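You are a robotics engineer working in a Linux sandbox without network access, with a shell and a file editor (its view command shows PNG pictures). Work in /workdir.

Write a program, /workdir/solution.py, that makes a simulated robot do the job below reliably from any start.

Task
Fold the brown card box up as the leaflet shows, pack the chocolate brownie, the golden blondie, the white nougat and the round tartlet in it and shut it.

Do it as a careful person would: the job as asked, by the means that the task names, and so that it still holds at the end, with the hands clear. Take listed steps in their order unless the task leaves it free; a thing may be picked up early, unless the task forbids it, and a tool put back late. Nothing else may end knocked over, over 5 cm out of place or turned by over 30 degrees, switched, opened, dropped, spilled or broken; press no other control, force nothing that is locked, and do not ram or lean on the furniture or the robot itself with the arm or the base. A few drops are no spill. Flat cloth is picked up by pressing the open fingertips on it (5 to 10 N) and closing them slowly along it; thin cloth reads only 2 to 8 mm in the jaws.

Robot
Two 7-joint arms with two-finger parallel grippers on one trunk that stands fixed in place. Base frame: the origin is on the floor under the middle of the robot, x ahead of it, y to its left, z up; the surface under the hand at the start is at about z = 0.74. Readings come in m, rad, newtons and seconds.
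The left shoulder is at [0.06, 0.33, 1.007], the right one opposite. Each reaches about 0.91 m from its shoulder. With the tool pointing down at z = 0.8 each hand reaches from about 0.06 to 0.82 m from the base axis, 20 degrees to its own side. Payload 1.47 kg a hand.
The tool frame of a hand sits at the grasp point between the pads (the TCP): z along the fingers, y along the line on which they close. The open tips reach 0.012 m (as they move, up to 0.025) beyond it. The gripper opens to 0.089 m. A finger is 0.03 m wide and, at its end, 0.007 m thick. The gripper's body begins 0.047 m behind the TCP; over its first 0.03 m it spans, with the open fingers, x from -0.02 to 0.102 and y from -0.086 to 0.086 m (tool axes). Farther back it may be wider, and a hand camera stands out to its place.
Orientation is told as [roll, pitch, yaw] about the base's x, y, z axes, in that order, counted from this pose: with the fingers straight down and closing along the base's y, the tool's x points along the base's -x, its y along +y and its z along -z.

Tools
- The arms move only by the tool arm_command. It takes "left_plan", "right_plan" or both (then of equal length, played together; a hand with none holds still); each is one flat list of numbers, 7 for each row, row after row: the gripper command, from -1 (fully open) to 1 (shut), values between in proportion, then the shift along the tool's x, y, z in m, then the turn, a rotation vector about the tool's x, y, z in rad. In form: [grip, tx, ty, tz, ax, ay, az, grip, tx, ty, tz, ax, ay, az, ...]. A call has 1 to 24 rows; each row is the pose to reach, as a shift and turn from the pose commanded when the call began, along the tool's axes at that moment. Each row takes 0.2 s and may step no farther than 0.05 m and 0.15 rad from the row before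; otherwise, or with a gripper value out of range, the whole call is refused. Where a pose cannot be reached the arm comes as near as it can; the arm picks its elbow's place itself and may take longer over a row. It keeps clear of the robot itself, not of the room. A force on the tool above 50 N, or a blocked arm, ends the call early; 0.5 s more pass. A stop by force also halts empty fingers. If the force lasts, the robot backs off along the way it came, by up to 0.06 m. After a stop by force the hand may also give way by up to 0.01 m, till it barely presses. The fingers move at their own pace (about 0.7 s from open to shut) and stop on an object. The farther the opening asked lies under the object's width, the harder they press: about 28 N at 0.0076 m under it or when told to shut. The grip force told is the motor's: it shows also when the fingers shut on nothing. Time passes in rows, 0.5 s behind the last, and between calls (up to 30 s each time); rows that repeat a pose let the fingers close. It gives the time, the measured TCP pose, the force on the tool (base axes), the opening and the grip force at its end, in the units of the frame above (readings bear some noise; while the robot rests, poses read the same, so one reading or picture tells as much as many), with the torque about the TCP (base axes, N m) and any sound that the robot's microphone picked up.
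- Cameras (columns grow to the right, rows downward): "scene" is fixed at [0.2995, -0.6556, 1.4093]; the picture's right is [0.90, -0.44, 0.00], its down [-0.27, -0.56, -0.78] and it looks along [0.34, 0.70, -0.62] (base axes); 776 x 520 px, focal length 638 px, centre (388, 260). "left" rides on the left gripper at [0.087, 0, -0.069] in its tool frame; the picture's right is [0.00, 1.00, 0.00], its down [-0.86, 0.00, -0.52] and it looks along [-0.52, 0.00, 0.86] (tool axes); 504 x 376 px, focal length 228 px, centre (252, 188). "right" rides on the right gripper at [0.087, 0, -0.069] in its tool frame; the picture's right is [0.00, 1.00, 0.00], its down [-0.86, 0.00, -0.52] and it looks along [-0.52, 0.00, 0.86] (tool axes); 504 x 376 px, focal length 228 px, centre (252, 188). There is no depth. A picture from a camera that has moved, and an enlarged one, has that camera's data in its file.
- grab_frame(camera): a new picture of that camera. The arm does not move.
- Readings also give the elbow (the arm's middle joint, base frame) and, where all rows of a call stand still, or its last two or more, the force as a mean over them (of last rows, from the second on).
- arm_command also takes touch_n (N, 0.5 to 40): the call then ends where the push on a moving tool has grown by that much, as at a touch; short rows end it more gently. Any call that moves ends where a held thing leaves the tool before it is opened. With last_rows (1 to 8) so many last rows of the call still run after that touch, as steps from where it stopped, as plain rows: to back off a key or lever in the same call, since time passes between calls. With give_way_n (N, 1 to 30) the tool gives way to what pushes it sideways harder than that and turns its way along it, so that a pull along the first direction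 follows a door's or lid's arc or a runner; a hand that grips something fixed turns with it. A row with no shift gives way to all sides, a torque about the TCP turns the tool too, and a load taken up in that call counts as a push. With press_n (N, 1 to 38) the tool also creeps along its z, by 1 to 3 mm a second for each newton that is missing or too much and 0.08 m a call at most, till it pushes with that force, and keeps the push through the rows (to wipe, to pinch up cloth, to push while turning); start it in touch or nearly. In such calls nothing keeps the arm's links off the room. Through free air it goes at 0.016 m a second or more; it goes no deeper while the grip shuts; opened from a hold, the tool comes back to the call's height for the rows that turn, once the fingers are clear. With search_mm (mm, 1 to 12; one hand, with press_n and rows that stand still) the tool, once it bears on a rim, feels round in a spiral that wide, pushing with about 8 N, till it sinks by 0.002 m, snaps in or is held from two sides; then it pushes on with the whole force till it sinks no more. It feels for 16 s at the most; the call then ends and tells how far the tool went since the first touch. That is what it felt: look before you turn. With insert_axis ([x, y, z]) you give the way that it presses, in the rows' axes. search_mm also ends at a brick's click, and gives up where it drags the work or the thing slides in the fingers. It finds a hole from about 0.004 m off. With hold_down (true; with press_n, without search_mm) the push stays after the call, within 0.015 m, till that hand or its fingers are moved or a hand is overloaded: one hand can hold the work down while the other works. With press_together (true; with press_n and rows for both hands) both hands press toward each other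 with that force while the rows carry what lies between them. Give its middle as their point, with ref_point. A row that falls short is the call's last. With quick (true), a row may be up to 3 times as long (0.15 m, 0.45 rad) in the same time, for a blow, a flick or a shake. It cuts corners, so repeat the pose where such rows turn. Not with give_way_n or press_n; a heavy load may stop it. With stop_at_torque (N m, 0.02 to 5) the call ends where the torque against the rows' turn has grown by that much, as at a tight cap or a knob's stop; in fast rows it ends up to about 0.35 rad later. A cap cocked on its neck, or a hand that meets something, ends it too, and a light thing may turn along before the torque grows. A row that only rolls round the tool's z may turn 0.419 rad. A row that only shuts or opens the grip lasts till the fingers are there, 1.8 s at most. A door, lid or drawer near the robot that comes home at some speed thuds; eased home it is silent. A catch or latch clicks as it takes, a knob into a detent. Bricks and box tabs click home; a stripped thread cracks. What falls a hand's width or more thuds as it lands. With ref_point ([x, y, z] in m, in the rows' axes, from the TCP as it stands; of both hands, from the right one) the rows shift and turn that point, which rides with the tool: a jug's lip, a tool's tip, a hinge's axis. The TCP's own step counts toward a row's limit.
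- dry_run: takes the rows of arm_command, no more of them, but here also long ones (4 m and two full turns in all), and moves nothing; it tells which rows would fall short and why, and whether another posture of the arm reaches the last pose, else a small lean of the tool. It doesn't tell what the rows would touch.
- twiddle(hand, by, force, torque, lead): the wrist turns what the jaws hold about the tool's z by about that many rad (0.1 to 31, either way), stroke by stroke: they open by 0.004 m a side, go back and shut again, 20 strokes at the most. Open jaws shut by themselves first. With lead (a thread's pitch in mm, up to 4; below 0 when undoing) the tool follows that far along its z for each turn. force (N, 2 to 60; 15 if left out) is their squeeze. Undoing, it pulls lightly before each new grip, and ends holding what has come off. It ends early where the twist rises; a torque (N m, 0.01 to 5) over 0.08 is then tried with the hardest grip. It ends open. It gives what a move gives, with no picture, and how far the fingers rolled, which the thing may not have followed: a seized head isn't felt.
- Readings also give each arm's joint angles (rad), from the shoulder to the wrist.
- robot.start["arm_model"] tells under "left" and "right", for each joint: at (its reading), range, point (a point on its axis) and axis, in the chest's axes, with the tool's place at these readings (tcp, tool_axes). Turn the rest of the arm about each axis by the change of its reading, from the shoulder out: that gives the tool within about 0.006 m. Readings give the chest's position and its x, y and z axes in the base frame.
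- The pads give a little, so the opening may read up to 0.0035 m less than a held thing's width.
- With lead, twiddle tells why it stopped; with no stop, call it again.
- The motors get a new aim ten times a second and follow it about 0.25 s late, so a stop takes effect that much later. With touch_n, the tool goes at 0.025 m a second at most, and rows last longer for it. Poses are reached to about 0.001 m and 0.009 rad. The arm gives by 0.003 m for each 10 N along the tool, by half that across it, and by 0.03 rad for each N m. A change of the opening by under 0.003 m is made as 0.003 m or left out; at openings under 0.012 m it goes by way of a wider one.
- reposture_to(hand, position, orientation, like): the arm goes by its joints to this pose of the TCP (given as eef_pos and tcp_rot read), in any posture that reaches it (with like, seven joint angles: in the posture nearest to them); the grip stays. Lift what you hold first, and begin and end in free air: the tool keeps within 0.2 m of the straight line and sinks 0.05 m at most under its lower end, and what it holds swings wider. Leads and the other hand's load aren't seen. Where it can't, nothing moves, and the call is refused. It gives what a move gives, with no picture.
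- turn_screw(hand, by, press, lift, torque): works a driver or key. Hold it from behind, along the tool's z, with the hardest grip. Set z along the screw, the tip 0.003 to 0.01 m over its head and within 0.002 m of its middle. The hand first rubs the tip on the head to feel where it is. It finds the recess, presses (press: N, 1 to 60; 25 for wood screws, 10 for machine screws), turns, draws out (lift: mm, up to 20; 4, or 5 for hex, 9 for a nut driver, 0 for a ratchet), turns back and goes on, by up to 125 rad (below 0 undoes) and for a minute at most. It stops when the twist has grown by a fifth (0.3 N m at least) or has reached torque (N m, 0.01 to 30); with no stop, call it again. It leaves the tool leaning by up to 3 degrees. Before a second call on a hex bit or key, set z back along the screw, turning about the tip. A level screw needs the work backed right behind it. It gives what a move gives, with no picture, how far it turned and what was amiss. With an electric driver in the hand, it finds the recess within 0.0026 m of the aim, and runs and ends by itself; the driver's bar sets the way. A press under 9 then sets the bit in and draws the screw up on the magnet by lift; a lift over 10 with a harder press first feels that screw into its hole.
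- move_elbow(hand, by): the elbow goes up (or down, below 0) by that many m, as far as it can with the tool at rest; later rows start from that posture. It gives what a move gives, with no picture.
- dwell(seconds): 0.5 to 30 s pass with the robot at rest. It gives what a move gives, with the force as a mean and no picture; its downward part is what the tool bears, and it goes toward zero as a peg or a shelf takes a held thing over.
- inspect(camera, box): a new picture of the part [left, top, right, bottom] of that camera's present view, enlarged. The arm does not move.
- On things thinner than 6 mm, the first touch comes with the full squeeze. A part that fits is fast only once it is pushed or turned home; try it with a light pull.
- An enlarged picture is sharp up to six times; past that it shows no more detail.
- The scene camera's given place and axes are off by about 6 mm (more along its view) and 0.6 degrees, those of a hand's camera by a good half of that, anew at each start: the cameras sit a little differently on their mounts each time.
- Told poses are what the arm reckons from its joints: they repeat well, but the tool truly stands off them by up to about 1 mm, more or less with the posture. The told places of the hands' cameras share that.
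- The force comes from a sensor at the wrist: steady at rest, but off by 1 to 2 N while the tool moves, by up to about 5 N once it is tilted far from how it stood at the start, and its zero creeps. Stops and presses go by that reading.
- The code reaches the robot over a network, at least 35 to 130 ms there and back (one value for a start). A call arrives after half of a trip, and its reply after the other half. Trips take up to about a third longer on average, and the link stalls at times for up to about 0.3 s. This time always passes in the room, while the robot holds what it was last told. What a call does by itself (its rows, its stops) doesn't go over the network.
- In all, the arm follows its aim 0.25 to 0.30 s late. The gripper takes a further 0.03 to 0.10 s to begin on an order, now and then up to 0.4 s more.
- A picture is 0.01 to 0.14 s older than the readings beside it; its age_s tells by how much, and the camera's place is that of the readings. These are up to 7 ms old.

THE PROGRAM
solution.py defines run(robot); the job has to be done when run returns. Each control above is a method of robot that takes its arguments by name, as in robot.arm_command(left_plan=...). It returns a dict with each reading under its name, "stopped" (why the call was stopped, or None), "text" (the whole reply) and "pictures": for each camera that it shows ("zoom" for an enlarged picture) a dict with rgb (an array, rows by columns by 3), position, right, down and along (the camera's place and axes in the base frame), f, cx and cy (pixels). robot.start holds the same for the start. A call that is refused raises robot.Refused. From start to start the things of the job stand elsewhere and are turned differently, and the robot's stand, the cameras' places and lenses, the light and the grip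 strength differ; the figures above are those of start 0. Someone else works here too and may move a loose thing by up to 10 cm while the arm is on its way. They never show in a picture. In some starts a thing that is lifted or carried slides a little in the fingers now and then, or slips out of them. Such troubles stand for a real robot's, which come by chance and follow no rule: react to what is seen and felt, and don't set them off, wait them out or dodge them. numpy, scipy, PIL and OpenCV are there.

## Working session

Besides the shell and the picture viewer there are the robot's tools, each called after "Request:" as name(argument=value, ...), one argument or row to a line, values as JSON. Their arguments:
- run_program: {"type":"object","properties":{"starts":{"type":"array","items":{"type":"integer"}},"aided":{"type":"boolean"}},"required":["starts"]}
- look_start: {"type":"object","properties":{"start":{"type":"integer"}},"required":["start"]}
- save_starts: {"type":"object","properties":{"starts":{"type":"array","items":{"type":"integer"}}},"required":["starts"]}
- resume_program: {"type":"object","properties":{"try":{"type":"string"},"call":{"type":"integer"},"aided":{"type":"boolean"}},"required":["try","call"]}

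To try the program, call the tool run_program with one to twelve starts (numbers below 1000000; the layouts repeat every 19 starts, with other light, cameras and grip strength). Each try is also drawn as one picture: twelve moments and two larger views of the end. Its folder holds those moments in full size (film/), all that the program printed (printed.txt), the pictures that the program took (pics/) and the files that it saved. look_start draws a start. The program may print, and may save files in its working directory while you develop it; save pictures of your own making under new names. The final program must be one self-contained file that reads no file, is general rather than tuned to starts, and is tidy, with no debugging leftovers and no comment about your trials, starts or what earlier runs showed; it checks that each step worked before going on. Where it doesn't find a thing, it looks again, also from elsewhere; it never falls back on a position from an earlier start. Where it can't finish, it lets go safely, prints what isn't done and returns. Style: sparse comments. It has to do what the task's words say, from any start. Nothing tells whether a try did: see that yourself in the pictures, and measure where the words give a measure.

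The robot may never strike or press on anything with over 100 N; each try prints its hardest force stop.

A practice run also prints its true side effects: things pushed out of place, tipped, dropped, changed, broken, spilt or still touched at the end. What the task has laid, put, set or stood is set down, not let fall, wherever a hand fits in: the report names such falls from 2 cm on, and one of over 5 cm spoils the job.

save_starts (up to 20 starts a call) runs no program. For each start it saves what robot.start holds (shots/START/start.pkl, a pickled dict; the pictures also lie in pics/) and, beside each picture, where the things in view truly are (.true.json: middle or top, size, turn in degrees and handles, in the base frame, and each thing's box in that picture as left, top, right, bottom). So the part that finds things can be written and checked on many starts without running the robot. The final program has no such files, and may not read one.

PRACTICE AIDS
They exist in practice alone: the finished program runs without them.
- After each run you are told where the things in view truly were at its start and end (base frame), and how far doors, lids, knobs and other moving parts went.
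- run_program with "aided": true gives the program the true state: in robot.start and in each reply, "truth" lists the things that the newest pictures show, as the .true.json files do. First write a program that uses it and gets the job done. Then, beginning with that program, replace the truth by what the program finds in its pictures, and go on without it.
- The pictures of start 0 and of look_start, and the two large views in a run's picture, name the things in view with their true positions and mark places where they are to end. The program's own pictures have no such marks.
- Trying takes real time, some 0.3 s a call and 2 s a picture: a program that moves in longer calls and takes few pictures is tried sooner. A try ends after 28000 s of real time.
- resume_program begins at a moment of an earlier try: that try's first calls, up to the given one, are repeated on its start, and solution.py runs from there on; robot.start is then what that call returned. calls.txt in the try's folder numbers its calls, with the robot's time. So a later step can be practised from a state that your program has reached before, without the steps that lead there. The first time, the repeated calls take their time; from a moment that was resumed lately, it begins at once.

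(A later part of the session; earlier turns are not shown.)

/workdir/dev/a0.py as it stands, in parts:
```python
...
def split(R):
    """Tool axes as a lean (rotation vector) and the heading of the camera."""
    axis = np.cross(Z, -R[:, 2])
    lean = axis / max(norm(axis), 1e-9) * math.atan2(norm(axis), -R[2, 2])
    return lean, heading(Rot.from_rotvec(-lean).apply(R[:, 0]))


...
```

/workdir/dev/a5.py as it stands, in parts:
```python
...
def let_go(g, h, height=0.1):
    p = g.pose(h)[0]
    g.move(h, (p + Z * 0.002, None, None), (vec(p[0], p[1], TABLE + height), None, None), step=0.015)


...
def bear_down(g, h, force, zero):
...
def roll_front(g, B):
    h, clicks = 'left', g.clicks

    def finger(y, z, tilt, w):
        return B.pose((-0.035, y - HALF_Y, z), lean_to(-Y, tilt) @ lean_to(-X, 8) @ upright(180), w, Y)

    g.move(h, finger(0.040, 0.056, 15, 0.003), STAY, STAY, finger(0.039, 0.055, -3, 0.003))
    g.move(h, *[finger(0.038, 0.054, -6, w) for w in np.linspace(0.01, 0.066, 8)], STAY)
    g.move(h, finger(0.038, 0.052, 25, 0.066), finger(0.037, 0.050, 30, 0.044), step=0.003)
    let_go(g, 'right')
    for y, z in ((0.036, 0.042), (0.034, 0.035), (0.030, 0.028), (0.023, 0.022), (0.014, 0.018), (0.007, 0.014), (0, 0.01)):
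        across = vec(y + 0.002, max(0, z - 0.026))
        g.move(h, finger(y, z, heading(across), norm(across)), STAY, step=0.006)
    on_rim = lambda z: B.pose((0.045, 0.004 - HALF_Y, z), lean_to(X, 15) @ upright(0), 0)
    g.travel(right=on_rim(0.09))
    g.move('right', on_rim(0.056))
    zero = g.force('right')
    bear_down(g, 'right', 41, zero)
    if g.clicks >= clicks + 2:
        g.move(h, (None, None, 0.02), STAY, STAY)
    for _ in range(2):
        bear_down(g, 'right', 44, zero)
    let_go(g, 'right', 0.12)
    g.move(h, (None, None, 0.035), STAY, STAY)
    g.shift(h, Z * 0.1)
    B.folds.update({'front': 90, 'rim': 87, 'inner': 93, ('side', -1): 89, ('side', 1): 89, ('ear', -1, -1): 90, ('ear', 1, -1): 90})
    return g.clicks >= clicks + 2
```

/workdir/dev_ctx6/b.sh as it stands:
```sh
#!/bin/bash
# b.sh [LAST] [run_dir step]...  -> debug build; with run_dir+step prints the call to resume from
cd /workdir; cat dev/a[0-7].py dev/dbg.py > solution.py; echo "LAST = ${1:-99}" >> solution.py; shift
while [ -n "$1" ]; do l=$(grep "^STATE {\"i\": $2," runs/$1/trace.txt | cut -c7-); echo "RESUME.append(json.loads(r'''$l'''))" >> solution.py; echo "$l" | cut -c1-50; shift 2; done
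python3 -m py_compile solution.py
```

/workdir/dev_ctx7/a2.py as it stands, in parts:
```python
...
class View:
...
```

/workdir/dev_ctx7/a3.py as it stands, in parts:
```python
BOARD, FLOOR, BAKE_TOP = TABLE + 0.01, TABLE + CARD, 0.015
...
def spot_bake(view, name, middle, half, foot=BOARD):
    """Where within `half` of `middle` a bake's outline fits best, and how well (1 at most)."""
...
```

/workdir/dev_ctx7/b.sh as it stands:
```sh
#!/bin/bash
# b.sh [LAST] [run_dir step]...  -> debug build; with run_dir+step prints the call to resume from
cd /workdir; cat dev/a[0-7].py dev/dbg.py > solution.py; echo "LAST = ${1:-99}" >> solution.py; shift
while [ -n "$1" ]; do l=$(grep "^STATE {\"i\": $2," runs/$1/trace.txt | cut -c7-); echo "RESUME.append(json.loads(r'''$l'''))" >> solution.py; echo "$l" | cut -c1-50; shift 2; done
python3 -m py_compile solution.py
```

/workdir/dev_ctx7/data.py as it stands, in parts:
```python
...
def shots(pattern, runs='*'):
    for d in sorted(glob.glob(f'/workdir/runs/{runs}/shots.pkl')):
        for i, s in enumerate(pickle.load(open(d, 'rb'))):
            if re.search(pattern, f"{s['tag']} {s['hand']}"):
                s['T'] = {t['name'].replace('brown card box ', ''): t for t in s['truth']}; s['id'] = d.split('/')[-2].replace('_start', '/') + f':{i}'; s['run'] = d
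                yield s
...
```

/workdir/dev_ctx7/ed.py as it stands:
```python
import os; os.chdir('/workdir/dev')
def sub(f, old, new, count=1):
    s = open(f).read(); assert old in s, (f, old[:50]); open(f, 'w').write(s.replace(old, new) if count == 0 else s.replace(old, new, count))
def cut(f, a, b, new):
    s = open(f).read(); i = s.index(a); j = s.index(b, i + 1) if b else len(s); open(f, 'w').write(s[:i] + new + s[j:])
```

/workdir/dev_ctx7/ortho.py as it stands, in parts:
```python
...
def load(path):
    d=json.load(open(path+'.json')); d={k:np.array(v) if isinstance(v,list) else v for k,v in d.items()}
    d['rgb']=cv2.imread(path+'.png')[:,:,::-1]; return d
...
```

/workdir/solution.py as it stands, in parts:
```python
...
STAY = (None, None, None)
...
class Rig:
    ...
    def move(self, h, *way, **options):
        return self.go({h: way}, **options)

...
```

Request:
resume_program(
  try="062_start26",
  call=240,
  aided=true,
)

```text
start 26: the program ran to its end; ended at 438 s after 31 calls; force stops 0; side effects: none; picture: runs/066_start26/film.png
truly, at the start (base frame, m): brown card box middle [0.46, -0.278, 0.741], turned 177.0 degrees; chocolate brownie middle [0.597, 0.132, 0.76], turned 130.0 degrees; brown card box inside top [0.46, -0.279, 0.743], turned 177.0 degrees; golden blondie middle [0.544, 0.205, 0.76], turned 120.0 degrees; white nougat middle [0.525, 0.079, 0.76], turned 123.0 degrees; round tartlet middle [0.472, 0.152, 0.76], turned 126.0 degrees; brown card box front wall middle [0.466, -0.179, 0.741], turned to -0.0 degrees (shut 90.0, open 0.0); brown card box wall top middle [0.468, -0.153, 0.741], turned to -0.0 degrees (shut 90.0, open 0.0); brown card box right front ear middle [0.357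, -0.17, 0.741], turned to -0.0 degrees (shut 90.0, open 0.0); brown card box inner wall middle [0.469, -0.127, 0.741], turned to 0.0 degrees (shut 90.0, open 0.0); brown card box right side middle [0.351, -0.271, 0.741], turned to 0.0 degrees (shut 90.0, open 0.0); brown card box left front ear middle [0.575, -0.183, 0.741], turned to -0.0 degrees (shut 90.0, open 0.0); square board middle [0.534, 0.142, 0.745], turned 126.0 degrees; brown card box left side middle [0.569, -0.284, 0.741], turned to 0.0 degrees (shut 90.0, open 0.0); brown card box back wall middle [0.454, -0.377, 0.741], turned to -0.0 degrees (shut 90.0, open 0.0); brown card box right back ear middle [0.345, -0.37, 0.741], turned to 0.0 degrees (shut 90.0, open 0.0)
truly, at the end (base frame, m): brown card box middle [0.511, -0.187, 0.742], turned -104.0 degrees; chocolate brownie middle [0.597, 0.132, 0.76], turned 130.0 degrees; brown card box inside top [0.513, -0.188, 0.743], turned -104.0 degrees; brown card box wall top middle [0.44, -0.169, 0.786], turned to 92.3 degrees (shut 90.0, open 0.0); brown card box right front ear middle [0.426, -0.226, 0.764], turned to 89.6 degrees (shut 90.0, open 0.0); brown card box inner wall middle [0.444, -0.17, 0.764], turned to 86.8 degrees (shut 90.0, open 0.0); brown card box front wall middle [0.437, -0.169, 0.764], turned to 89.4 degrees (shut 90.0, open 0.0); brown card box left front ear middle [0.454, -0.113, 0.764], turned to 89.6 degrees (shut 90.0, open 0.0); brown card box right side middle [0.49, -0.271, 0.764], turned to 89.7 degrees (shut 90.0, open 0.0); brown card box left side middle [0.532, -0.103, 0.764], turned to 89.7 degrees (shut 90.0, open 0.0); brown card box right back ear middle [0.565, -0.264, 0.764], turned to 94.9 degrees (shut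 90.0, open 0.0); brown card box left back ear middle [0.595, -0.145, 0.764], turned to 95.1 degrees (shut 90.0, open 0.0); brown card box back wall middle [0.607, -0.212, 0.742], turned to -0.0 degrees (shut 90.0, open 0.0); brown card box lid middle [0.699, -0.235, 0.742], turned to 0.0 degrees (shut 90.0, open 0.0); brown card box right lid wing middle [0.677, -0.331, 0.742], turned to 0.0 degrees (shut 90.0, open 0.0); brown card box left lid wing middle [0.726, -0.139, 0.742], turned to 0.0 degrees (shut 90.0, open 0.0)
truly, parts that move: brown card box front wall turns from 90 (shut) to 0 (open) degrees: -0 at the start, -0 to 92.4 on the way, 89.4 at the end; brown card box wall top turns from 90 (shut) to 0 (open) degrees: -0 at the start, -0 to 93.7 on the way, 92.3 at the end; brown card box right front ear turns from 90 (shut) to 0 (open) degrees: -0 at the start, -0 to 108.3 on the way, 89.6 at the end; brown card box inner wall turns from 90 (shut) to 0 (open) degrees: 0 at the start, 0 to 123.7 on the way, 86.8 at the end; brown card box right side turns from 90 (shut) to 0 (open) degrees: 0 at the start, 0 to 89.7 on the way, 89.7 at the end; brown card box left front ear turns from 90 (shut) to 0 (open) degrees: -0 at the start, -0 to 104.2 on the way, 89.6 at the end; brown card box left side turns from 90 (shut) to 0 (open) degrees: 0 at the start, 0 to 89.7 on the way, 89.7 at the end; brown card box back wall turns from 90 (shut) to 0 (open) degrees: -0 at the start, -0.6 to -0 on the way, -0 at the end
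t=438 fw=89 iw=87 lbe=95 lfe=90 ls=90 rbe=95 rfe=90 rs=90 wt=92 [-319, -123, 20]
```

```bash
cd /workdir; d=$(ls -d runs/* | tail -1); grep -v STATE $d/trace.txt | cut -c1-150 | sed 's/<f:[0-9]*//' | (head -6; tail -18)
```

```text
== 6 locking the front wall call 240 t=379 fw=92 iw=63 lbe=95 lfe=104 ls=81 rbe=95 rfe=108 rs=83 wt=24 [0.511, -0.188, 0.741] -105.0
JOINTS [1.2, 0.6, -0.3, 1.9, -0.3, 0.4, 2.5] [0.0, 0.5, 0.1, 2.1, 0.5, 0.7, 1.5]
241 roll_front:972 fw=89 iw=68 lbe=95 lfe=91 ls=81 rbe=95 rfe=90 rs=83 wt=23 |l[0,1,3] w2.8 g0.0 |r[1,6,32] w0.0 g22.3
242 roll_front:973 fw=84 iw=76 lfe=88 rfe=88 |l[1,1,3] w66.0 g0.9 |r[1,6,32] w0.0 g22.2
243 roll_front:974 iw=83 wt=20 |l[0,-1,4] w45.3 g2.9 |r[1,6,32] w0.0 g21.8
244 let_go:829<roll_front:975  |l[0,0,3] w44.9 g2.1 |r[0,0,0] w0.0 g22.5
```

```bash
cd /workdir; tail -20 runs/066_start26/trace.txt | grep -v STATE | cut -c1-130 | sed 's/<f:[0-9]*//'; python3 - <<'E'
import glob,re
for d in sorted(glob.glob('/workdir/runs/0[3-6]*_start*')):
    try: L=open(d+'/trace.txt').read().split('\n')
    except: continue
    i=[k for k,l in enumerate(L) if l.startswith('== 6')]
    if not i: continue
    st=dict(re.findall(r'(fw|iw|wt)=(\d+)',L[i[0]])); out=[]
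    for l in L[i[0]+1:]:
        if l.startswith('=='): break
        if 'roll_front' in l and len(out)<3:
            st.update(re.findall(r' (fw|iw|wt)=(\d+)',l)); out.append(st.get('fw','?'))
    if out: print(d[-11:].replace('_start',':').lstrip('/'),','.join(out),end=' | ')
E
```

```text
258 bear_down:962<roll_front:983 iw=110 wt=70 |l[1,5,11] w9.2 g20.8 |r[2,-7,24] w0.0 g22.5
259 bear_down:962<roll_front:983 iw=108 ls=88 rs=88 wt=72 |l[1,6,11] w9.2 g20.6 |r[2,-8,30] w0.0 g22.1
260 bear_down:962<roll_front:983 iw=101 wt=80 |l[2,7,9] w9.7 g20.9 |r[3,-10,36] w0.0 g22.3 !! heard: click, click
261 bear_down:962<roll_front:983  |l[2,7,9] w9.7 g20.9 |r[3,-10,38] w0.0 g22.1
262 bear_down:962<roll_front:983  |l[2,7,9] w9.7 g20.5 |r[3,-11,40] w0.0 g22.0
263 crease_in:834<bear_down:963 iw=97 wt=83 |l[2,7,8] w9.7 g20.5 |r[3,-10,39] w0.0 g22.2
264 roll_front:985 iw=91 rfe=90 wt=90 |r[3,-9,38] w0.0 g22.0
265 bear_down:962<roll_front:987  |r[4,-10,41] w0.0 g21.2
266 crease_in:834<bear_down:963 iw=87 wt=94 |r[4,-10,41] w0.0 g21.8
267 bear_down:962<roll_front:987  |r[4,-11,42] w0.0 g21.8
268 crease_in:834<bear_down:963  |r[4,-10,42] w0.0 g21.9
269 let_go:829<roll_front:988  |r[0,0,0] w0.0 g22.4
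270 roll_front:989  |r[0,0,0] w0.0 g22.4
271 roll_front:990  |r[0,0,0] w0.0 g22.7
== 7 bending the lid up call 271 t=438 fw=89 iw=87 lbe=95 lfe=90 ls=90 rbe=95 rfe=90 rs=90 wt=92 [0.511, -0.187, 0.742] -104.0
JOINTS [0.7, 0.5, 0.1, 1.7, 0.1, 0.9, 2.1] [0.1, -0.2, 0.1, 2.6, 0.4, 0.6, 1.7]
== 99 end call 271 t=438 fw=89 iw=87 lbe=95 lfe=90 ls=90 rbe=95 rfe=90 rs=90 wt=92 [0.511, -0.187, 0.742] -104.0
JOINTS [0.7, 0.5, 0.1, 1.7, 0.1, 0.9, 2.1] [0.1, -0.2, 0.1, 2.6, 0.4, 0.6, 1.7]
062:20 87,87,84 | 062:22 88,88,88 | 062:24 90,88,88 | 062:26 89,89,86 | 062:28 88,88,86 | 062:29 92,86,86 | 062:32 89,87,87 | 062:36 90,90,88 | 065:26 86,40,28 | 066:26 89,84,84 | 
```

```bash
cd /workdir; python3 - <<'E'
import sys; sys.path.insert(0,'/workdir/dev')
from ed import *
cut('a5.py',"    bear_down(g, 'right', 41, zero)","    let_go(g, 'right', 0.12)","""    for force in (40, 44, 44):
        if not locked():
            bear_down(g, 'right', force, zero)
    g.move(h, (None, None, 0.02), STAY, STAY)
    bear_down(g, 'right', 37 if locked() else 44, zero)
""")
sub('a5.py',"    return g.clicks >= clicks + 2","    return locked()")
sub('a5.py',"""    def finger(y, z, tilt, w):""","""    def locked():
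        return g.clicks >= clicks + 2

    def finger(y, z, tilt, w):""")
sub('a5.py',"""finger(0.039, 0.055, -3, 0.003))
    g.move(h, *[finger(0.038, 0.054, -6, w) for w in np.linspace(0.01, 0.066, 8)], STAY)
    g.move(h, finger(0.038, 0.052, 25, 0.066)""","""finger(0.039, 0.055, -8, 0.003))
    g.move(h, *[finger(0.039, 0.0545, -10, w) for w in np.linspace(0.01, 0.066, 14)], STAY)
    g.move(h, finger(0.038, 0.052, 25, 0.066)""")
E
dev/b.sh 6 062_start26 6 062_start24 6 062_start36 6; echo "OFFSET = (0,0,-0.003)" >> solution.py
cat > dev/l6.sh <<'E'
cd /workdir; d=$(ls -d runs/* | tail -1); grep -v -e STATE -e JOINTS $d/trace.txt | cut -c1-${2:-150} | sed 's/<f:[0-9]*//' > /tmp/t6; sed -n 2,${1:-5}p /tmp/t6; grep -e '!!' -e FAIL /tmp/t6; tail -1 /tmp/t6
E
chmod +x dev/l6.sh
```

```text
{"i": 6, "n": 240, "clock": 379.3, "B": [0.5101420
{"i": 6, "n": 251, "clock": 391.3, "B": [0.5935651
{"i": 6, "n": 223, "clock": 364.1, "B": [0.5846051
```

Request:
resume_program(
  try="062_start26",
  call=240,
  aided=true,
)

```text
start 26: the program ran to its end; ended at 430 s after 27 calls; force stops 0; side effects: none; picture: runs/067_start26/film.png
truly, at the start (base frame, m): brown card box middle [0.46, -0.278, 0.741], turned 177.0 degrees; chocolate brownie middle [0.597, 0.132, 0.76], turned 130.0 degrees; brown card box inside top [0.46, -0.279, 0.743], turned 177.0 degrees; golden blondie middle [0.544, 0.205, 0.76], turned 120.0 degrees; white nougat middle [0.525, 0.079, 0.76], turned 123.0 degrees; round tartlet middle [0.472, 0.152, 0.76], turned 126.0 degrees; brown card box front wall middle [0.466, -0.179, 0.741], turned to -0.0 degrees (shut 90.0, open 0.0); brown card box wall top middle [0.468, -0.153, 0.741], turned to -0.0 degrees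 (shut 90.0, open 0.0); brown card box right front ear middle [0.357, -0.17, 0.741], turned to -0.0 degrees (shut 90.0, open 0.0); brown card box inner wall middle [0.469, -0.127, 0.741], turned to 0.0 degrees (shut 90.0, open 0.0); brown card box right side middle [0.351, -0.271, 0.741], turned to 0.0 degrees (shut 90.0, open 0.0); brown card box left front ear middle [0.575, -0.183, 0.741], turned to -0.0 degrees (shut 90.0, open 0.0); square board middle [0.534, 0.142, 0.745], turned 126.0 degrees; brown card box left side middle [0.569, -0.284, 0.741], turned to 0.0 degrees (shut 90.0, open 0.0); brown card box back wall middle [0.454, -0.377, 0.741], turned to -0.0 degrees (shut 90.0, open 0.0); brown card box right back ear middle [0.345, -0.37, 0.741], turned to 0.0 degrees (shut 90.0, open 0.0)
truly, at the end (base frame, m): brown card box middle [0.512, -0.187, 0.741], turned -104.0 degrees; chocolate brownie middle [0.597, 0.132, 0.76], turned 130.0 degrees; brown card box inside top [0.514, -0.188, 0.743], turned -104.0 degrees; brown card box wall top middle [0.441, -0.17, 0.787], turned to 89.1 degrees (shut 90.0, open 0.0); brown card box right front ear middle [0.427, -0.226, 0.764], turned to 89.6 degrees (shut 90.0, open 0.0); brown card box inner wall middle [0.445, -0.171, 0.764], turned to 89.9 degrees (shut 90.0, open 0.0); brown card box left front ear middle [0.455, -0.113, 0.764], turned to 89.6 degrees (shut 90.0, open 0.0); brown card box front wall middle [0.438, -0.169, 0.764], turned to 89.3 degrees (shut 90.0, open 0.0); brown card box right side middle [0.491, -0.272, 0.764], turned to 89.3 degrees (shut 90.0, open 0.0); brown card box left side middle [0.533, -0.103, 0.764], turned to 89.3 degrees (shut 90.0, open 0.0); brown card box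 right back ear middle [0.566, -0.264, 0.764], turned to 94.9 degrees (shut 90.0, open 0.0); brown card box left back ear middle [0.596, -0.145, 0.764], turned to 95.1 degrees (shut 90.0, open 0.0); brown card box back wall middle [0.609, -0.212, 0.742], turned to 0.0 degrees (shut 90.0, open 0.0); brown card box lid middle [0.7, -0.234, 0.741], turned to -0.0 degrees (shut 90.0, open 0.0); brown card box right lid wing middle [0.679, -0.331, 0.742], turned to 0.0 degrees (shut 90.0, open 0.0); brown card box left lid wing middle [0.727, -0.139, 0.742], turned to 0.0 degrees (shut 90.0, open 0.0)
truly, parts that move: brown card box front wall turns from 90 (shut) to 0 (open) degrees: -0 at the start, -0 to 92.4 on the way, 89.3 at the end; brown card box wall top turns from 90 (shut) to 0 (open) degrees: -0 at the start, -0 to 90.5 on the way, 89.1 at the end; brown card box right front ear turns from 90 (shut) to 0 (open) degrees: -0 at the start, -0 to 108.3 on the way, 89.6 at the end; brown card box inner wall turns from 90 (shut) to 0 (open) degrees: 0 at the start, 0 to 122.9 on the way, 89.9 at the end; brown card box right side turns from 90 (shut) to 0 (open) degrees: 0 at the start, 0 to 89.3 on the way, 89.3 at the end; brown card box left front ear turns from 90 (shut) to 0 (open) degrees: -0 at the start, -0 to 104.2 on the way, 89.6 at the end; brown card box left side turns from 90 (shut) to 0 (open) degrees: 0 at the start, 0 to 89.3 on the way, 89.3 at the end; brown card box back wall turns from 90 (shut) to 0 (open) degrees: -0 at the start, -0.9 to -0 on the way, 0 at the end
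t=430 fw=89 iw=90 lbe=95 lfe=90 ls=89 rbe=95 rfe=90 rs=89 wt=89 [-319, -123, 23]
```

```bash
cd /workdir; dev/l6.sh 12; echo "OFFSET = (0,0,0.003)" >> solution.py
```

```text
241 roll_front:975 fw=90 iw=70 lbe=95 lfe=92 ls=81 rbe=95 rfe=91 rs=83 wt=24 |l[1,0,3] w2.8 g0.0 |r[1,6,32] w0.0 g22.3
242 roll_front:976 fw=88 iw=76 lfe=89 rfe=89 wt=22 |l[0,1,3] w66.0 g0.6 |r[1,6,32] w0.0 g22.2
243 roll_front:977 fw=86 iw=84 |l[0,0,2] w44.4 g1.6 |r[1,6,32] w0.0 g21.8
244 let_go:829<roll_front:978 wt=20 |l[0,0,2] w44.9 g2.0 |r[0,0,0] w0.0 g22.5
245 roll_front:981 fw=89 iw=92 |l[0,1,3] w41.6 g1.1 |r[0,0,0] w0.0 g22.9
246 roll_front:981 iw=98 lfe=91 rfe=91 |l[0,1,2] w37.3 g1.3 |r[0,0,0] w0.0 g22.8 !! stopped in row 3 (left hand): the held thing left the tool;
247 roll_front:981 iw=102 ls=82 |l[1,1,5] w37.5 g1.2 |r[0,0,0] w0.0 g22.2
248 roll_front:981 iw=107 wt=22 |l[1,2,9] w32.9 g1.8 |r[0,0,0] w0.0 g23.0
249 roll_front:981 iw=114 ls=84 rs=84 wt=26 |l[0,2,11] w28.8 g10.6 |r[0,0,0] w0.0 g22.5
250 roll_front:981 iw=118 wt=30 |l[0,3,14] w23.9 g24.4 |r[0,0,0] w0.0 g21.9
251 roll_front:981 iw=122 ls=86 rs=86 wt=39 |l[-1,3,14] w17.7 g19.3 |r[0,0,0] w0.0 g22.6
246 roll_front:981 iw=98 lfe=91 rfe=91 |l[0,1,2] w37.3 g1.3 |r[0,0,0] w0.0 g22.8 !! stopped in row 3 (left hand): the held thing left the tool;
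259 bear_down:962<roll_front:988 iw=101 wt=80 |l[2,7,9] w9.7 g21.3 |r[4,-11,32] w0.0 g21.4 !! heard: click, click
== 99 end call 267 t=430 fw=89 iw=90 lbe=95 lfe=90 ls=89 rbe=95 rfe=90 rs=89 wt=89 [0.512, -0.187, 0.741] -104.0
```

Request:
resume_program(
  try="062_start26",
  call=240,
  aided=true,
)

```text
start 26: the program ran to its end; ended at 433 s after 28 calls; force stops 0; side effects: none; picture: runs/068_start26/film.png
truly, at the start (base frame, m): brown card box middle [0.46, -0.278, 0.741], turned 177.0 degrees; chocolate brownie middle [0.597, 0.132, 0.76], turned 130.0 degrees; brown card box inside top [0.46, -0.279, 0.743], turned 177.0 degrees; golden blondie middle [0.544, 0.205, 0.76], turned 120.0 degrees; white nougat middle [0.525, 0.079, 0.76], turned 123.0 degrees; round tartlet middle [0.472, 0.152, 0.76], turned 126.0 degrees; brown card box front wall middle [0.466, -0.179, 0.741], turned to -0.0 degrees (shut 90.0, open 0.0); brown card box wall top middle [0.468, -0.153, 0.741], turned to -0.0 degrees (shut 90.0, open 0.0); brown card box right front ear middle [0.357, -0.17, 0.741], turned to -0.0 degrees (shut 90.0, open 0.0); brown card box inner wall middle [0.469, -0.127, 0.741], turned to 0.0 degrees (shut 90.0, open 0.0); brown card box right side middle [0.351, -0.271, 0.741], turned to 0.0 degrees (shut 90.0, open 0.0); brown card box left front ear middle [0.575, -0.183, 0.741], turned to -0.0 degrees (shut 90.0, open 0.0); square board middle [0.534, 0.142, 0.745], turned 126.0 degrees; brown card box left side middle [0.569, -0.284, 0.741], turned to 0.0 degrees (shut 90.0, open 0.0); brown card box back wall middle [0.454, -0.377, 0.741], turned to -0.0 degrees (shut 90.0, open 0.0); brown card box right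 back ear middle [0.345, -0.37, 0.741], turned to 0.0 degrees (shut 90.0, open 0.0)
truly, at the end (base frame, m): brown card box middle [0.512, -0.187, 0.742], turned -104.0 degrees; chocolate brownie middle [0.597, 0.132, 0.76], turned 130.0 degrees; brown card box inside top [0.513, -0.188, 0.743], turned -104.0 degrees; brown card box wall top middle [0.441, -0.169, 0.787], turned to 87.6 degrees (shut 90.0, open 0.0); brown card box right front ear middle [0.426, -0.226, 0.764], turned to 89.6 degrees (shut 90.0, open 0.0); brown card box inner wall middle [0.444, -0.17, 0.765], turned to 91.5 degrees (shut 90.0, open 0.0); brown card box front wall middle [0.437, -0.168, 0.764], turned to 89.3 degrees (shut 90.0, open 0.0); brown card box left front ear middle [0.455, -0.113, 0.764], turned to 89.6 degrees (shut 90.0, open 0.0); brown card box right side middle [0.491, -0.271, 0.764], turned to 89.2 degrees (shut 90.0, open 0.0); brown card box left side middle [0.533, -0.103, 0.764], turned to 89.2 degrees (shut 90.0, open 0.0); brown card box right back ear middle [0.566, -0.264, 0.764], turned to 94.9 degrees (shut 90.0, open 0.0); brown card box left back ear middle [0.596, -0.145, 0.764], turned to 95.1 degrees (shut 90.0, open 0.0); brown card box back wall middle [0.608, -0.211, 0.742], turned to -0.0 degrees (shut 90.0, open 0.0); brown card box lid middle [0.699, -0.234, 0.742], turned to 0.0 degrees (shut 90.0, open 0.0); brown card box right lid wing middle [0.678, -0.331, 0.742], turned to 0.0 degrees (shut 90.0, open 0.0); brown card box left lid wing middle [0.726, -0.139, 0.742], turned to 0.0 degrees (shut 90.0, open 0.0)
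truly, parts that move: brown card box front wall turns from 90 (shut) to 0 (open) degrees: -0 at the start, -0 to 92.4 on the way, 89.3 at the end; brown card box wall top turns from 90 (shut) to 0 (open) degrees: -0 at the start, -0 to 88.9 on the way, 87.6 at the end; brown card box right front ear turns from 90 (shut) to 0 (open) degrees: -0 at the start, -0 to 108.3 on the way, 89.6 at the end; brown card box inner wall turns from 90 (shut) to 0 (open) degrees: 0 at the start, 0 to 124.2 on the way, 91.5 at the end; brown card box right side turns from 90 (shut) to 0 (open) degrees: 0 at the start, 0 to 89.2 on the way, 89.2 at the end; brown card box left front ear turns from 90 (shut) to 0 (open) degrees: -0 at the start, -0 to 104.2 on the way, 89.6 at the end; brown card box left side turns from 90 (shut) to 0 (open) degrees: 0 at the start, 0 to 89.2 on the way, 89.2 at the end; brown card box back wall turns from 90 (shut) to 0 (open) degrees: -0 at the start, -1.1 to -0 on the way, -0 at the end
t=433 fw=89 iw=92 lbe=95 lfe=90 ls=89 rbe=95 rfe=90 rs=89 wt=88 [-319, -123, 17]
```

```bash
cd /workdir; dev/l6.sh 12
```

```text
241 roll_front:975 fw=90 iw=64 lbe=95 lfe=92 ls=81 rbe=95 rfe=91 rs=83 wt=22 |l[1,1,3] w2.8 g0.0 |r[1,6,32] w0.0 g22.3
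242 roll_front:976  |l[1,1,3] w66.5 g0.8 |r[1,6,32] w0.0 g22.2
243 roll_front:977 fw=88 iw=73 lfe=89 rfe=89 |l[0,1,3] w44.9 g0.8 |r[1,5,32] w0.0 g21.8
244 let_go:829<roll_front:978 fw=91 lfe=93 rfe=93 wt=19 |l[0,0,3] w44.4 g0.2 |r[0,0,0] w0.0 g22.7
245 roll_front:981 iw=81 wt=22 |l[0,1,3] w41.6 g1.0 |r[0,0,0] w0.0 g22.2
246 roll_front:981 iw=90 |l[0,0,6] w37.5 g1.4 |r[0,0,0] w0.0 g22.8
247 roll_front:981 iw=101 ls=82 rfe=91 wt=20 |l[1,1,2] w32.9 g1.5 |r[0,0,0] w0.0 g22.7 !! stopped in row 3 (left hand): the held thing left the
248 roll_front:981 iw=105 |l[0,1,7] w32.4 g1.1 |r[0,0,0] w0.0 g22.6
249 roll_front:981 fw=89 iw=112 lfe=90 rfe=90 wt=23 |l[-2,1,10] w28.1 g9.1 |r[0,0,0] w0.0 g22.6
250 roll_front:981 iw=118 ls=85 rs=85 wt=25 |l[-1,3,14] w22.8 g15.8 |r[0,0,0] w0.0 g21.9
251 roll_front:981 iw=122 wt=31 |l[-1,4,15] w19.1 g25.7 |r[0,0,0] w0.0 g22.6
247 roll_front:981 iw=101 ls=82 rfe=91 wt=20 |l[1,1,2] w32.9 g1.5 |r[0,0,0] w0.0 g22.7 !! stopped in row 3 (left hand): the held thing left the
261 bear_down:962<roll_front:988 iw=101 ls=89 rs=89 wt=80 |l[2,7,9] w9.7 g18.4 |r[4,-8,29] w0.0 g21.8 !! heard: click, click
== 99 end call 268 t=433 fw=89 iw=92 lbe=95 lfe=90 ls=89 rbe=95 rfe=90 rs=89 wt=88 [0.512, -0.187, 0.742] -104.0
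```

```bash
cd /workdir; echo "OFFSET = (0,0.003,0)" >> solution.py
```

```text
(no output)
```

Request:
resume_program(
  try="062_start26",
  call=240,
  aided=true,
)

```text
start 26: the program ran to its end; ended at 431 s after 28 calls; force stops 0; side effects: none; picture: runs/069_start26/film.png
truly, at the start (base frame, m): brown card box middle [0.46, -0.278, 0.741], turned 177.0 degrees; chocolate brownie middle [0.597, 0.132, 0.76], turned 130.0 degrees; brown card box inside top [0.46, -0.279, 0.743], turned 177.0 degrees; golden blondie middle [0.544, 0.205, 0.76], turned 120.0 degrees; white nougat middle [0.525, 0.079, 0.76], turned 123.0 degrees; round tartlet middle [0.472, 0.152, 0.76], turned 126.0 degrees; brown card box front wall middle [0.466, -0.179, 0.741], turned to -0.0 degrees (shut 90.0, open 0.0); brown card box wall top middle [0.468, -0.153, 0.741], turned to -0.0 degrees (shut 90.0, open 0.0); brown card box right front ear middle [0.357, -0.17, 0.741], turned to -0.0 degrees (shut 90.0, open 0.0); brown card box inner wall middle [0.469, -0.127, 0.741], turned to 0.0 degrees (shut 90.0, open 0.0); brown card box right side middle [0.351, -0.271, 0.741], turned to 0.0 degrees (shut 90.0, open 0.0); brown card box left front ear middle [0.575, -0.183, 0.741], turned to -0.0 degrees (shut 90.0, open 0.0); square board middle [0.534, 0.142, 0.745], turned 126.0 degrees; brown card box left side middle [0.569, -0.284, 0.741], turned to 0.0 degrees (shut 90.0, open 0.0); brown card box back wall middle [0.454, -0.377, 0.741], turned to -0.0 degrees (shut 90.0, open 0.0); brown card box right back ear middle [0.345, -0.37, 0.741], turned to 0.0 degrees (shut 90.0, open 0.0)
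truly, at the end (base frame, m): brown card box middle [0.514, -0.188, 0.742], turned -104.0 degrees; chocolate brownie middle [0.597, 0.132, 0.76], turned 130.0 degrees; brown card box inside top [0.516, -0.188, 0.743], turned -104.0 degrees; brown card box wall top middle [0.443, -0.17, 0.786], turned to 92.2 degrees (shut 90.0, open 0.0); brown card box right front ear middle [0.429, -0.226, 0.764], turned to 89.6 degrees (shut 90.0, open 0.0); brown card box inner wall middle [0.447, -0.171, 0.764], turned to 86.8 degrees (shut 90.0, open 0.0); brown card box front wall middle [0.44, -0.169, 0.764], turned to 89.4 degrees (shut 90.0, open 0.0); brown card box left front ear middle [0.457, -0.113, 0.764], turned to 89.6 degrees (shut 90.0, open 0.0); brown card box right side middle [0.493, -0.272, 0.764], turned to 89.7 degrees (shut 90.0, open 0.0); brown card box left side middle [0.536, -0.104, 0.764], turned to 89.7 degrees (shut 90.0, open 0.0); brown card box right back ear middle [0.568, -0.265, 0.764], turned to 94.9 degrees (shut 90.0, open 0.0); brown card box left back ear middle [0.598, -0.146, 0.764], turned to 95.1 degrees (shut 90.0, open 0.0); brown card box back wall middle [0.61, -0.213, 0.742], turned to -0.0 degrees (shut 90.0, open 0.0); brown card box lid middle [0.701, -0.236, 0.741], turned to 0.0 degrees (shut 90.0, open 0.0); brown card box right lid wing middle [0.679, -0.333, 0.742], turned to 0.0 degrees (shut 90.0, open 0.0); brown card box left lid wing middle [0.729, -0.141, 0.742], turned to 0.0 degrees (shut 90.0, open 0.0)
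truly, parts that move: brown card box front wall turns from 90 (shut) to 0 (open) degrees: -0 at the start, -0 to 92.4 on the way, 89.4 at the end; brown card box wall top turns from 90 (shut) to 0 (open) degrees: -0 at the start, -0 to 93.6 on the way, 92.2 at the end; brown card box right front ear turns from 90 (shut) to 0 (open) degrees: -0 at the start, -0 to 108.3 on the way, 89.6 at the end; brown card box inner wall turns from 90 (shut) to 0 (open) degrees: 0 at the start, 0 to 123.9 on the way, 86.8 at the end; brown card box right side turns from 90 (shut) to 0 (open) degrees: 0 at the start, 0 to 89.7 on the way, 89.7 at the end; brown card box left front ear turns from 90 (shut) to 0 (open) degrees: -0 at the start, -0 to 104.2 on the way, 89.6 at the end; brown card box left side turns from 90 (shut) to 0 (open) degrees: 0 at the start, 0 to 89.7 on the way, 89.7 at the end; brown card box back wall turns from 90 (shut) to 0 (open) degrees: -0 at the start, -1 to -0 on the way, -0 at the end
t=431 fw=89 iw=87 lbe=95 lfe=90 ls=90 rbe=95 rfe=90 rs=90 wt=92 [-319, -126, 20]
```

```bash
cd /workdir; dev/l6.sh 5; echo "OFFSET = (0,-0.003,0)" >> solution.py
```

```text
241 roll_front:975 fw=89 iw=68 lbe=95 lfe=91 ls=81 rbe=95 rfe=90 rs=83 wt=23 |l[0,1,3] w2.8 g0.2 |r[1,6,32] w0.0 g22.3
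242 roll_front:976 fw=88 iw=73 lfe=89 wt=21 |l[0,1,3] w66.0 g0.8 |r[1,5,32] w0.0 g22.2
243 roll_front:977 fw=90 iw=78 lfe=91 wt=18 |l[0,-2,3] w45.3 g3.4 |r[1,5,32] w0.0 g21.8
244 let_go:829<roll_front:978 box[0.513,-0.189,0.741]-105/0 |l[0,0,3] w44.9 g1.7 |r[0,0,0] w0.0 g22.5
245 roll_front:981 iw=86 wt=21 |l[0,1,3] w41.6 g1.1 |r[0,0,0] w0.0 g22.9 !! stopped in row 2 (left hand): the held thing left the tool; the com
261 bear_down:962<roll_front:988 iw=100 ls=89 rs=89 wt=80 |l[1,8,8] w9.7 g21.2 |r[3,-10,38] w0.0 g21.9 !! heard: click, click
== 99 end call 268 t=431 fw=89 iw=87 lbe=95 lfe=90 ls=90 rbe=95 rfe=90 rs=90 wt=92 [0.514, -0.188, 0.742] -104.0
```

Request:
resume_program(
  try="062_start26",
  call=240,
  aided=true,
)

```text
start 26: the program ran to its end; ended at 430 s after 27 calls; force stops 0; side effects: none; picture: runs/070_start26/film.png
truly, at the start (base frame, m): brown card box middle [0.46, -0.278, 0.741], turned 177.0 degrees; chocolate brownie middle [0.597, 0.132, 0.76], turned 130.0 degrees; brown card box inside top [0.46, -0.279, 0.743], turned 177.0 degrees; golden blondie middle [0.544, 0.205, 0.76], turned 120.0 degrees; white nougat middle [0.525, 0.079, 0.76], turned 123.0 degrees; round tartlet middle [0.472, 0.152, 0.76], turned 126.0 degrees; brown card box front wall middle [0.466, -0.179, 0.741], turned to -0.0 degrees (shut 90.0, open 0.0); brown card box wall top middle [0.468, -0.153, 0.741], turned to -0.0 degrees (shut 90.0, open 0.0); brown card box right front ear middle [0.357, -0.17, 0.741], turned to -0.0 degrees (shut 90.0, open 0.0); brown card box inner wall middle [0.469, -0.127, 0.741], turned to 0.0 degrees (shut 90.0, open 0.0); brown card box right side middle [0.351, -0.271, 0.741], turned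 to 0.0 degrees (shut 90.0, open 0.0); brown card box left front ear middle [0.575, -0.183, 0.741], turned to -0.0 degrees (shut 90.0, open 0.0); square board middle [0.534, 0.142, 0.745], turned 126.0 degrees; brown card box left side middle [0.569, -0.284, 0.741], turned to 0.0 degrees (shut 90.0, open 0.0); brown card box back wall middle [0.454, -0.377, 0.741], turned to -0.0 degrees (shut 90.0, open 0.0); brown card box right back ear middle [0.345, -0.37, 0.741], turned to 0.0 degrees (shut 90.0, open 0.0)
truly, at the end (base frame, m): brown card box middle [0.509, -0.187, 0.742], turned -104.0 degrees; chocolate brownie middle [0.597, 0.132, 0.76], turned 130.0 degrees; brown card box inside top [0.51, -0.187, 0.743], turned -104.0 degrees; brown card box wall top middle [0.437, -0.169, 0.787], turned to 88.1 degrees (shut 90.0, open 0.0); brown card box right front ear middle [0.423, -0.225, 0.764], turned to 89.6 degrees (shut 90.0, open 0.0); brown card box inner wall middle [0.441, -0.17, 0.765], turned to 90.9 degrees (shut 90.0, open 0.0); brown card box front wall middle [0.434, -0.168, 0.764], turned to 89.3 degrees (shut 90.0, open 0.0); brown card box left front ear middle [0.452, -0.112, 0.764], turned to 89.6 degrees (shut 90.0, open 0.0); brown card box right side middle [0.488, -0.271, 0.764], turned to 89.2 degrees (shut 90.0, open 0.0); brown card box left side middle [0.53, -0.103, 0.764], turned to 89.2 degrees (shut 90.0, open 0.0); brown card box right back ear middle [0.563, -0.264, 0.764], turned to 94.9 degrees (shut 90.0, open 0.0); brown card box left back ear middle [0.593, -0.145, 0.764], turned to 95.1 degrees (shut 90.0, open 0.0); brown card box back wall middle [0.605, -0.211, 0.742], turned to -0.0 degrees (shut 90.0, open 0.0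); brown card box lid middle [0.696, -0.234, 0.742], turned to 0.0 degrees (shut 90.0, open 0.0); brown card box right lid wing middle [0.675, -0.331, 0.742], turned to 0.0 degrees (shut 90.0, open 0.0); brown card box left lid wing middle [0.723, -0.139, 0.742], turned to 0.0 degrees (shut 90.0, open 0.0)
truly, parts that move: brown card box front wall turns from 90 (shut) to 0 (open) degrees: -0 at the start, -0 to 92.4 on the way, 89.3 at the end; brown card box wall top turns from 90 (shut) to 0 (open) degrees: -0 at the start, -0 to 89.5 on the way, 88.1 at the end; brown card box right front ear turns from 90 (shut) to 0 (open) degrees: -0 at the start, -0 to 108.3 on the way, 89.6 at the end; brown card box inner wall turns from 90 (shut) to 0 (open) degrees: 0 at the start, 0 to 123.5 on the way, 90.9 at the end; brown card box right side turns from 90 (shut) to 0 (open) degrees: 0 at the start, 0 to 89.2 on the way, 89.2 at the end; brown card box left front ear turns from 90 (shut) to 0 (open) degrees: -0 at the start, -0 to 104.2 on the way, 89.6 at the end; brown card box left side turns from 90 (shut) to 0 (open) degrees: 0 at the start, 0 to 89.2 on the way, 89.2 at the end; brown card box back wall turns from 90 (shut) to 0 (open) degrees: -0 at the start, -1 to -0 on the way, -0 at the end
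t=430 fw=89 iw=91 lbe=95 lfe=90 ls=89 rbe=95 rfe=90 rs=89 wt=88 [-319, -120, 20]
```

```bash
cd /workdir; dev/l6.sh 5; for s in 20 22 29; do echo "### $s"; awk '/DROP/{n=0;buf=""} {if(n<16){buf=buf"\n"$0}; n++} END{print buf}' runs/062_start$s/trace.txt | grep -v -e STATE -e JOINTS | cut -c1-170; done
```

```text
241 roll_front:975 fw=88 iw=69 lbe=95 lfe=90 ls=81 rbe=95 rfe=89 rs=83 wt=23 |l[1,1,3] w2.8 g0.0 |r[1,6,32] w0.0 g22.3
242 roll_front:976 iw=72 wt=21 |l[0,1,3] w66.5 g0.7 |r[1,6,32] w0.0 g22.2
243 roll_front:977 fw=87 iw=80 |l[0,1,3] w44.9 g0.7 |r[1,5,32] w0.0 g21.8
244 let_go:829<roll_front:978 box[0.507,-0.187,0.741]-106/0 fw=90 wt=19 |l[0,0,2] w45.3 g1.3 |r[0,0,0] w0.0 g22.7
259 bear_down:962<roll_front:988 iw=101 wt=80 |l[1,6,10] w9.7 g20.9 |r[2,-8,29] w0.0 g21.5 !! heard: click, click
== 99 end call 267 t=430 fw=89 iw=91 lbe=95 lfe=90 ls=89 rbe=95 rfe=90 rs=89 wt=88 [0.509, -0.187, 0.742] -104.0
### 20

   !! DROP at [-81.  26.  92.]
345 holds:142<carry_bake:1192 
346 holds:142<carry_bake:1192 
347 holds:142<carry_bake:1194 
348 holds:142<carry_bake:1194 
349 carry_bake:1197<pack_bake:1206 
350 carry_bake:1198<pack_bake:1206 
351 view_box:691<pack_bake:1207 
352 view_box:691<pack_bake:1207 
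353 view_box:691<pack_bake:1207 
   locate view_box:694<pack_bake:1207 off 0.7 err [-0.6  1.4] 0.1 f0.78
   landed [-32.  48.   0.] true [-26.  45.  13.]
FAIL check
356 back_off:240<withdraw:244 
357 back_off:240<withdraw:244 
358 hover_over:1145<reach_round:1169 
### 22

   !! DROP at [-230.  -52.   76.]
392 holds:142<carry_bake:1192 tartlet[0.508,0.077,0.763]-50/74
393 holds:142<carry_bake:1192 
394 holds:142<carry_bake:1194 
395 holds:142<carry_bake:1194 
396 carry_bake:1197<pack_bake:1206 
397 carry_bake:1198<pack_bake:1206 
398 view_box:691<pack_bake:1207 
399 view_box:691<pack_bake:1207 
400 view_box:691<pack_bake:1207 
   locate view_box:694<pack_bake:1207 off 0.3 err [1.2 0. ] -0.1 f0.77
   landed None true [-242.  -51.   23.]
403 overview:625<find_bake:643 
404 overview:625<find_bake:643 
406 overview:625<find_bake:643 
407 overview:625<find_bake:643 
### 29

   !! DROP at [-99. -33.  91.]
508 holds:142<carry_bake:1192 tartlet[0.532,-0.013,0.75]-170/180
509 holds:142<carry_bake:1192 
510 holds:142<carry_bake:1194 
511 holds:142<carry_bake:1194 
512 carry_bake:1197<pack_bake:1206 
513 carry_bake:1198<pack_bake:1206 
514 view_box:691<pack_bake:1207 
515 view_box:691<pack_bake:1207 
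516 view_box:691<pack_bake:1207 
   locate view_box:694<pack_bake:1207 off 1.7 err [ 0.2 -0.9] -0.3 f0.86
   landed None true [-150.  -45.   10.]
519 overview:625<find_bake:643 
520 overview:625<find_bake:643 
522 overview:625<find_bake:643 
523 overview:625<find_bake:643 
```

```bash
cd /workdir; awk '/^358 /{p=1} p' runs/062_start20/trace.txt | grep -v -e STATE -e JOINTS | cut -c1-210 | head -34; grep -A1 '^== 8' runs/062_start20/trace.txt | cut -c1-200
```

```text
358 hover_over:1145<reach_round:1169 
360 hover_over:1145<reach_round:1169 
362 hover_over:1145<reach_round:1169 
364 overview:625<find_bake:643 
365 overview:625<find_bake:643 
366 overview:625<find_bake:643 
368 overview:625<find_bake:643 
369 overview:625<find_bake:643 
371 overview:625<find_bake:643 
372 overview:625<find_bake:643 
374 hover_over:1145<reach_round:1169 
376 overview:625<find_bake:643 
377 overview:625<find_bake:643 
378 overview:625<find_bake:643 
380 overview:625<find_bake:643 
381 overview:625<find_bake:643 
383 hover_over:1145<reach_round:1169  LIMl[0.8,-1.4,-0.9,3.2,-1.0,1.1,0.5] !! stopped in row 8 (left hand): the arm was blocked (forearm on something outside); the comm
FAIL a hand has run into something
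384 back_off:240<withdraw:244  LIMl[0.8,-1.4,-0.8,3.2,-1.0,1.2,0.5] !! stopped in row 5 (left hand): the arm was blocked (forearm on something outside); the comm
385 back_off:240<withdraw:244  LIMl[0.8,-1.4,-0.8,3.2,-1.0,1.2,0.5]
386 withdraw:245<attempt:1338  LIMl[0.8,-1.4,-0.8,3.2,-1.0,1.2,0.5] !! stopped in row 2 (left hand): the arm was blocked (forearm on something outside); the comm
387 hover_over:1145<reach_round:1169  LIMl[0.8,-1.4,-0.8,3.2,-1.0,1.2,0.5] !! stopped in row 2 (left hand): the arm was blocked (forearm on something outside); the comm
FAIL a hand has run into something
388 back_off:240<withdraw:244  LIMl[0.8,-1.4,-0.8,3.2,-0.9,1.1,0.5] !! stopped in row 5 (left hand): the arm was blocked (forearm on something outside); the comm
389 back_off:240<withdraw:244  LIMl[0.8,-1.4,-0.8,3.2,-0.9,1.1,0.5]
390 withdraw:245<attempt:1338  LIMl[0.8,-1.4,-0.6,3.1,-0.8,1.2,0.5] !! stopped in row 3 (left hand): the arm was blocked (forearm on something outside); the comm
391 hover_over:1145<reach_round:1169  !! stopped in row 3 (left hand): the arm was blocked; the commanded pose is now the measured 
FAIL a hand has run into something
392 back_off:240<withdraw:244  !! stopped in row 5 (left hand): the arm was blocked (forearm on something outside); the comm
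393 back_off:240<withdraw:244 
394 withdraw:245<attempt:1338 
395 hover_over:1145<reach_round:1169  !! stopped in row 2 (left hand): the arm was blocked; the commanded pose is now the measured 
FAIL a hand has run into something
396 back_off:240<withdraw:244  !! stopped in row 6 (left hand): the arm was blocked (forearm on something outside); the comm
== 8 packing the chocolate brownie call 333 t=593 bw=39 fw=89 iw=90 lbe=95 lfe=90 llw=54 ls=90 lf=70 rbe=95 rfe=90 rlw=54 rs=90 wt=89 [0.494, -0.172, 0.741] -105.0
JOINTS [0.5, 0.2, 0.4, 1.8, -0.3, 1.0, 0.9] [-0.4, -0.3, 0.0, 2.3, 0.0, 1.2, -0.4]
```

```bash
cd /workdir; cat dev/trk.py; python3 - <<'E'
import sys; sys.path.insert(0,'/workdir/dev')
import pickle, numpy as np, cv2
exec(open('/workdir/dev/a0.py').read()+open('/workdir/dev/a1.py').read()+open('/workdir/dev/a2.py').read()+open('/workdir/dev/a3.py').read())
S=pickle.load(open('/workdir/runs/062_start20/shots.pkl','rb'))
ims=[]
for s in S:
    if s['n']>=355 and s['n']<=383:
        v=View(s['pic'],s['mount'],s['w']); t=s['seen']['chocolate brownie']
        h=s['hands']['left'][0]
        if 'hover' in s['tag']:
            r=[spot_bake(v,'chocolate brownie',t['centre'],0.12,f) for f in (BOARD,FLOOR)]
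        else: r=[spot_bake(v,'chocolate brownie',(0.55,h[1]),0.3)]
        print(s['n'],s['tag'][:30],h.round(3),t['centre'],t['yaw'],[(F.o.round(3).tolist(),round(F.yaw),round(float(f),2)) for F,f in r])
        ims.append(np.array(s['pic']['rgb']))
ims=ims[:6]
cv2.imwrite('/workdir/view/o.png',np.vstack([np.hstack(ims[:3]),np.hstack(ims[3:6])])[...,::-1])
E
```

```text
from data import *
exec(load('a0','a1','a2','a3'))
NAMES = {'front': 'front wall', 'rim': 'wall top', 'inner': 'inner wall', 'back': 'back wall', 'lid': 'lid', 'tuck': 'lid flap'}
for s_, n_ in ((-1, 'left'), (1, 'right')):
    NAMES.update({('side', s_): n_ + ' side', ('wing', s_): n_ + ' lid wing', ('ear', s_, -1): n_ + ' front ear', ('ear', s_, 1): n_ + ' back ear'})
def true_frame(T):
    b = T.get('brown card box')
    if not b: return None
    pts = [((0, 0), b['centre'][:2])] + [(p, T[k]['pivot'][:2]) for k, p in (('front wall', (0, -HALF_Y)), ('back wall', (0, HALF_Y)), ('left side', (-HALF_X, 0)), ('right side', (HALF_X, 0))) if k in T and 'pivot' in T[k]]
    f = lambda x: np.r_[np.concatenate([Frame((*x[:2], 0), x[2]).at((*p, 0))[:2] - q for p, q in pts]), (x[2] - b['yaw']) * 0.001]
    x = least_squares(f, [*b['centre'][:2], b['yaw']]).x
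    return Frame((*x[:2], TABLE), wrap(x[2], -100))
def true_folds(s):
    T = {**s['seen'], **s['T']}
    return {k: T[n]['now'] for k, n in NAMES.items() if n in T and abs(T[n]['now']) > 3}
def view_of(s): return View(s['pic'], s['mount'], s['w'])
def pairs(pattern, runs='048*'):
    out = {}
    for s in shots(pattern, runs): out.setdefault((s['run'], s['tag'], tuple(s['hands']['left'][0]), tuple(s['hands']['right'][0])), []).append(s)
    return list(out.values())
def crop(s, pts, k=3, size=(500, 400)):
    v = view_of(s); uv = v.pixel(pts); c = np.clip((np.clip(uv, 0, (503, 375)).min(0) + np.clip(uv, 0, (503, 375)).max(0)) / 2, 0, (503, 375))
    M = np.array([[k, 0, size[0] / 2 - k * c[0]], [0, k, size[1] / 2 - k * c[1]]])
    return cv2.warpAffine(s['pic']['rgb'][..., ::-1].copy(), M, size, flags=cv2.INTER_CUBIC), (lambda P: v.pixel(P) @ M[:, :2].T + M[:, 2])
def sheet(ims, n):
    while len(ims) % n: ims.append(ims[0] * 0)
    cv2.imwrite('/workdir/view/o.png', np.vstack([np.hstack(ims[i:i + n]) for i in range(0, len(ims), n)]))
355 8 view_box:693<pack_bake:1207 [ 0.472 -0.056  0.957] [0.546, -0.158, 0.753] 1.0 [([0.548, -0.156, 0.75], 1, 0.58)]
359 8 hover_over:1146<reach_round: [ 0.547 -0.153  0.825] [0.546, -0.158, 0.753] 1.0 [([0.549, -0.157, 0.75], 1, 0.56), ([0.545, -0.157, 0.743], 1, 0.61)]
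361 8 hover_over:1146<reach_round: [ 0.546 -0.154  0.826] [0.546, -0.158, 0.753] 1.0 [([0.566, -0.105, 0.75], -16, 0.56), ([0.569, -0.099, 0.743], -15, 0.51)]
363 8 hover_over:1146<reach_round: [ 0.563 -0.104  0.833] [0.546, -0.158, 0.753] 1.0 [([0.567, -0.123, 0.75], -19, 0.4), ([0.573, -0.125, 0.743], -30, 0.33)]
367 8 overview:626<find_bake:643 [0.44  0.201 1.1  ] [0.546, -0.158, 0.753] 1.0 [([0.28, 0.126, 0.75], -6, 0.52)]
370 8 overview:626<find_bake:643 [0.36 0.3  1.1 ] [0.546, -0.158, 0.753] 1.0 [([0.276, 0.248, 0.75], -26, 0.57)]
373 8 overview:626<find_bake:643 [0.5   0.101 1.1  ] [0.546, -0.158, 0.753] 1.0 [([0.548, -0.156, 0.75], -1, 0.73)]
375 8 hover_over:1146<reach_round: [ 0.544 -0.157  0.832] [0.546, -0.158, 0.753] 1.0 [([0.549, -0.157, 0.75], 3, 0.46), ([0.545, -0.157, 0.743], 3, 0.53)]
379 8 overview:626<find_bake:643 [0.44 0.2  1.1 ] [0.546, -0.158, 0.753] 1.0 [([0.28, 0.188, 0.75], -3, 0.46)]
382 8 overview:626<find_bake:643 [0.36 0.3  1.1 ] [0.546, -0.158, 0.753] 1.0 [([0.274, 0.25, 0.75], -25, 0.58)]
```

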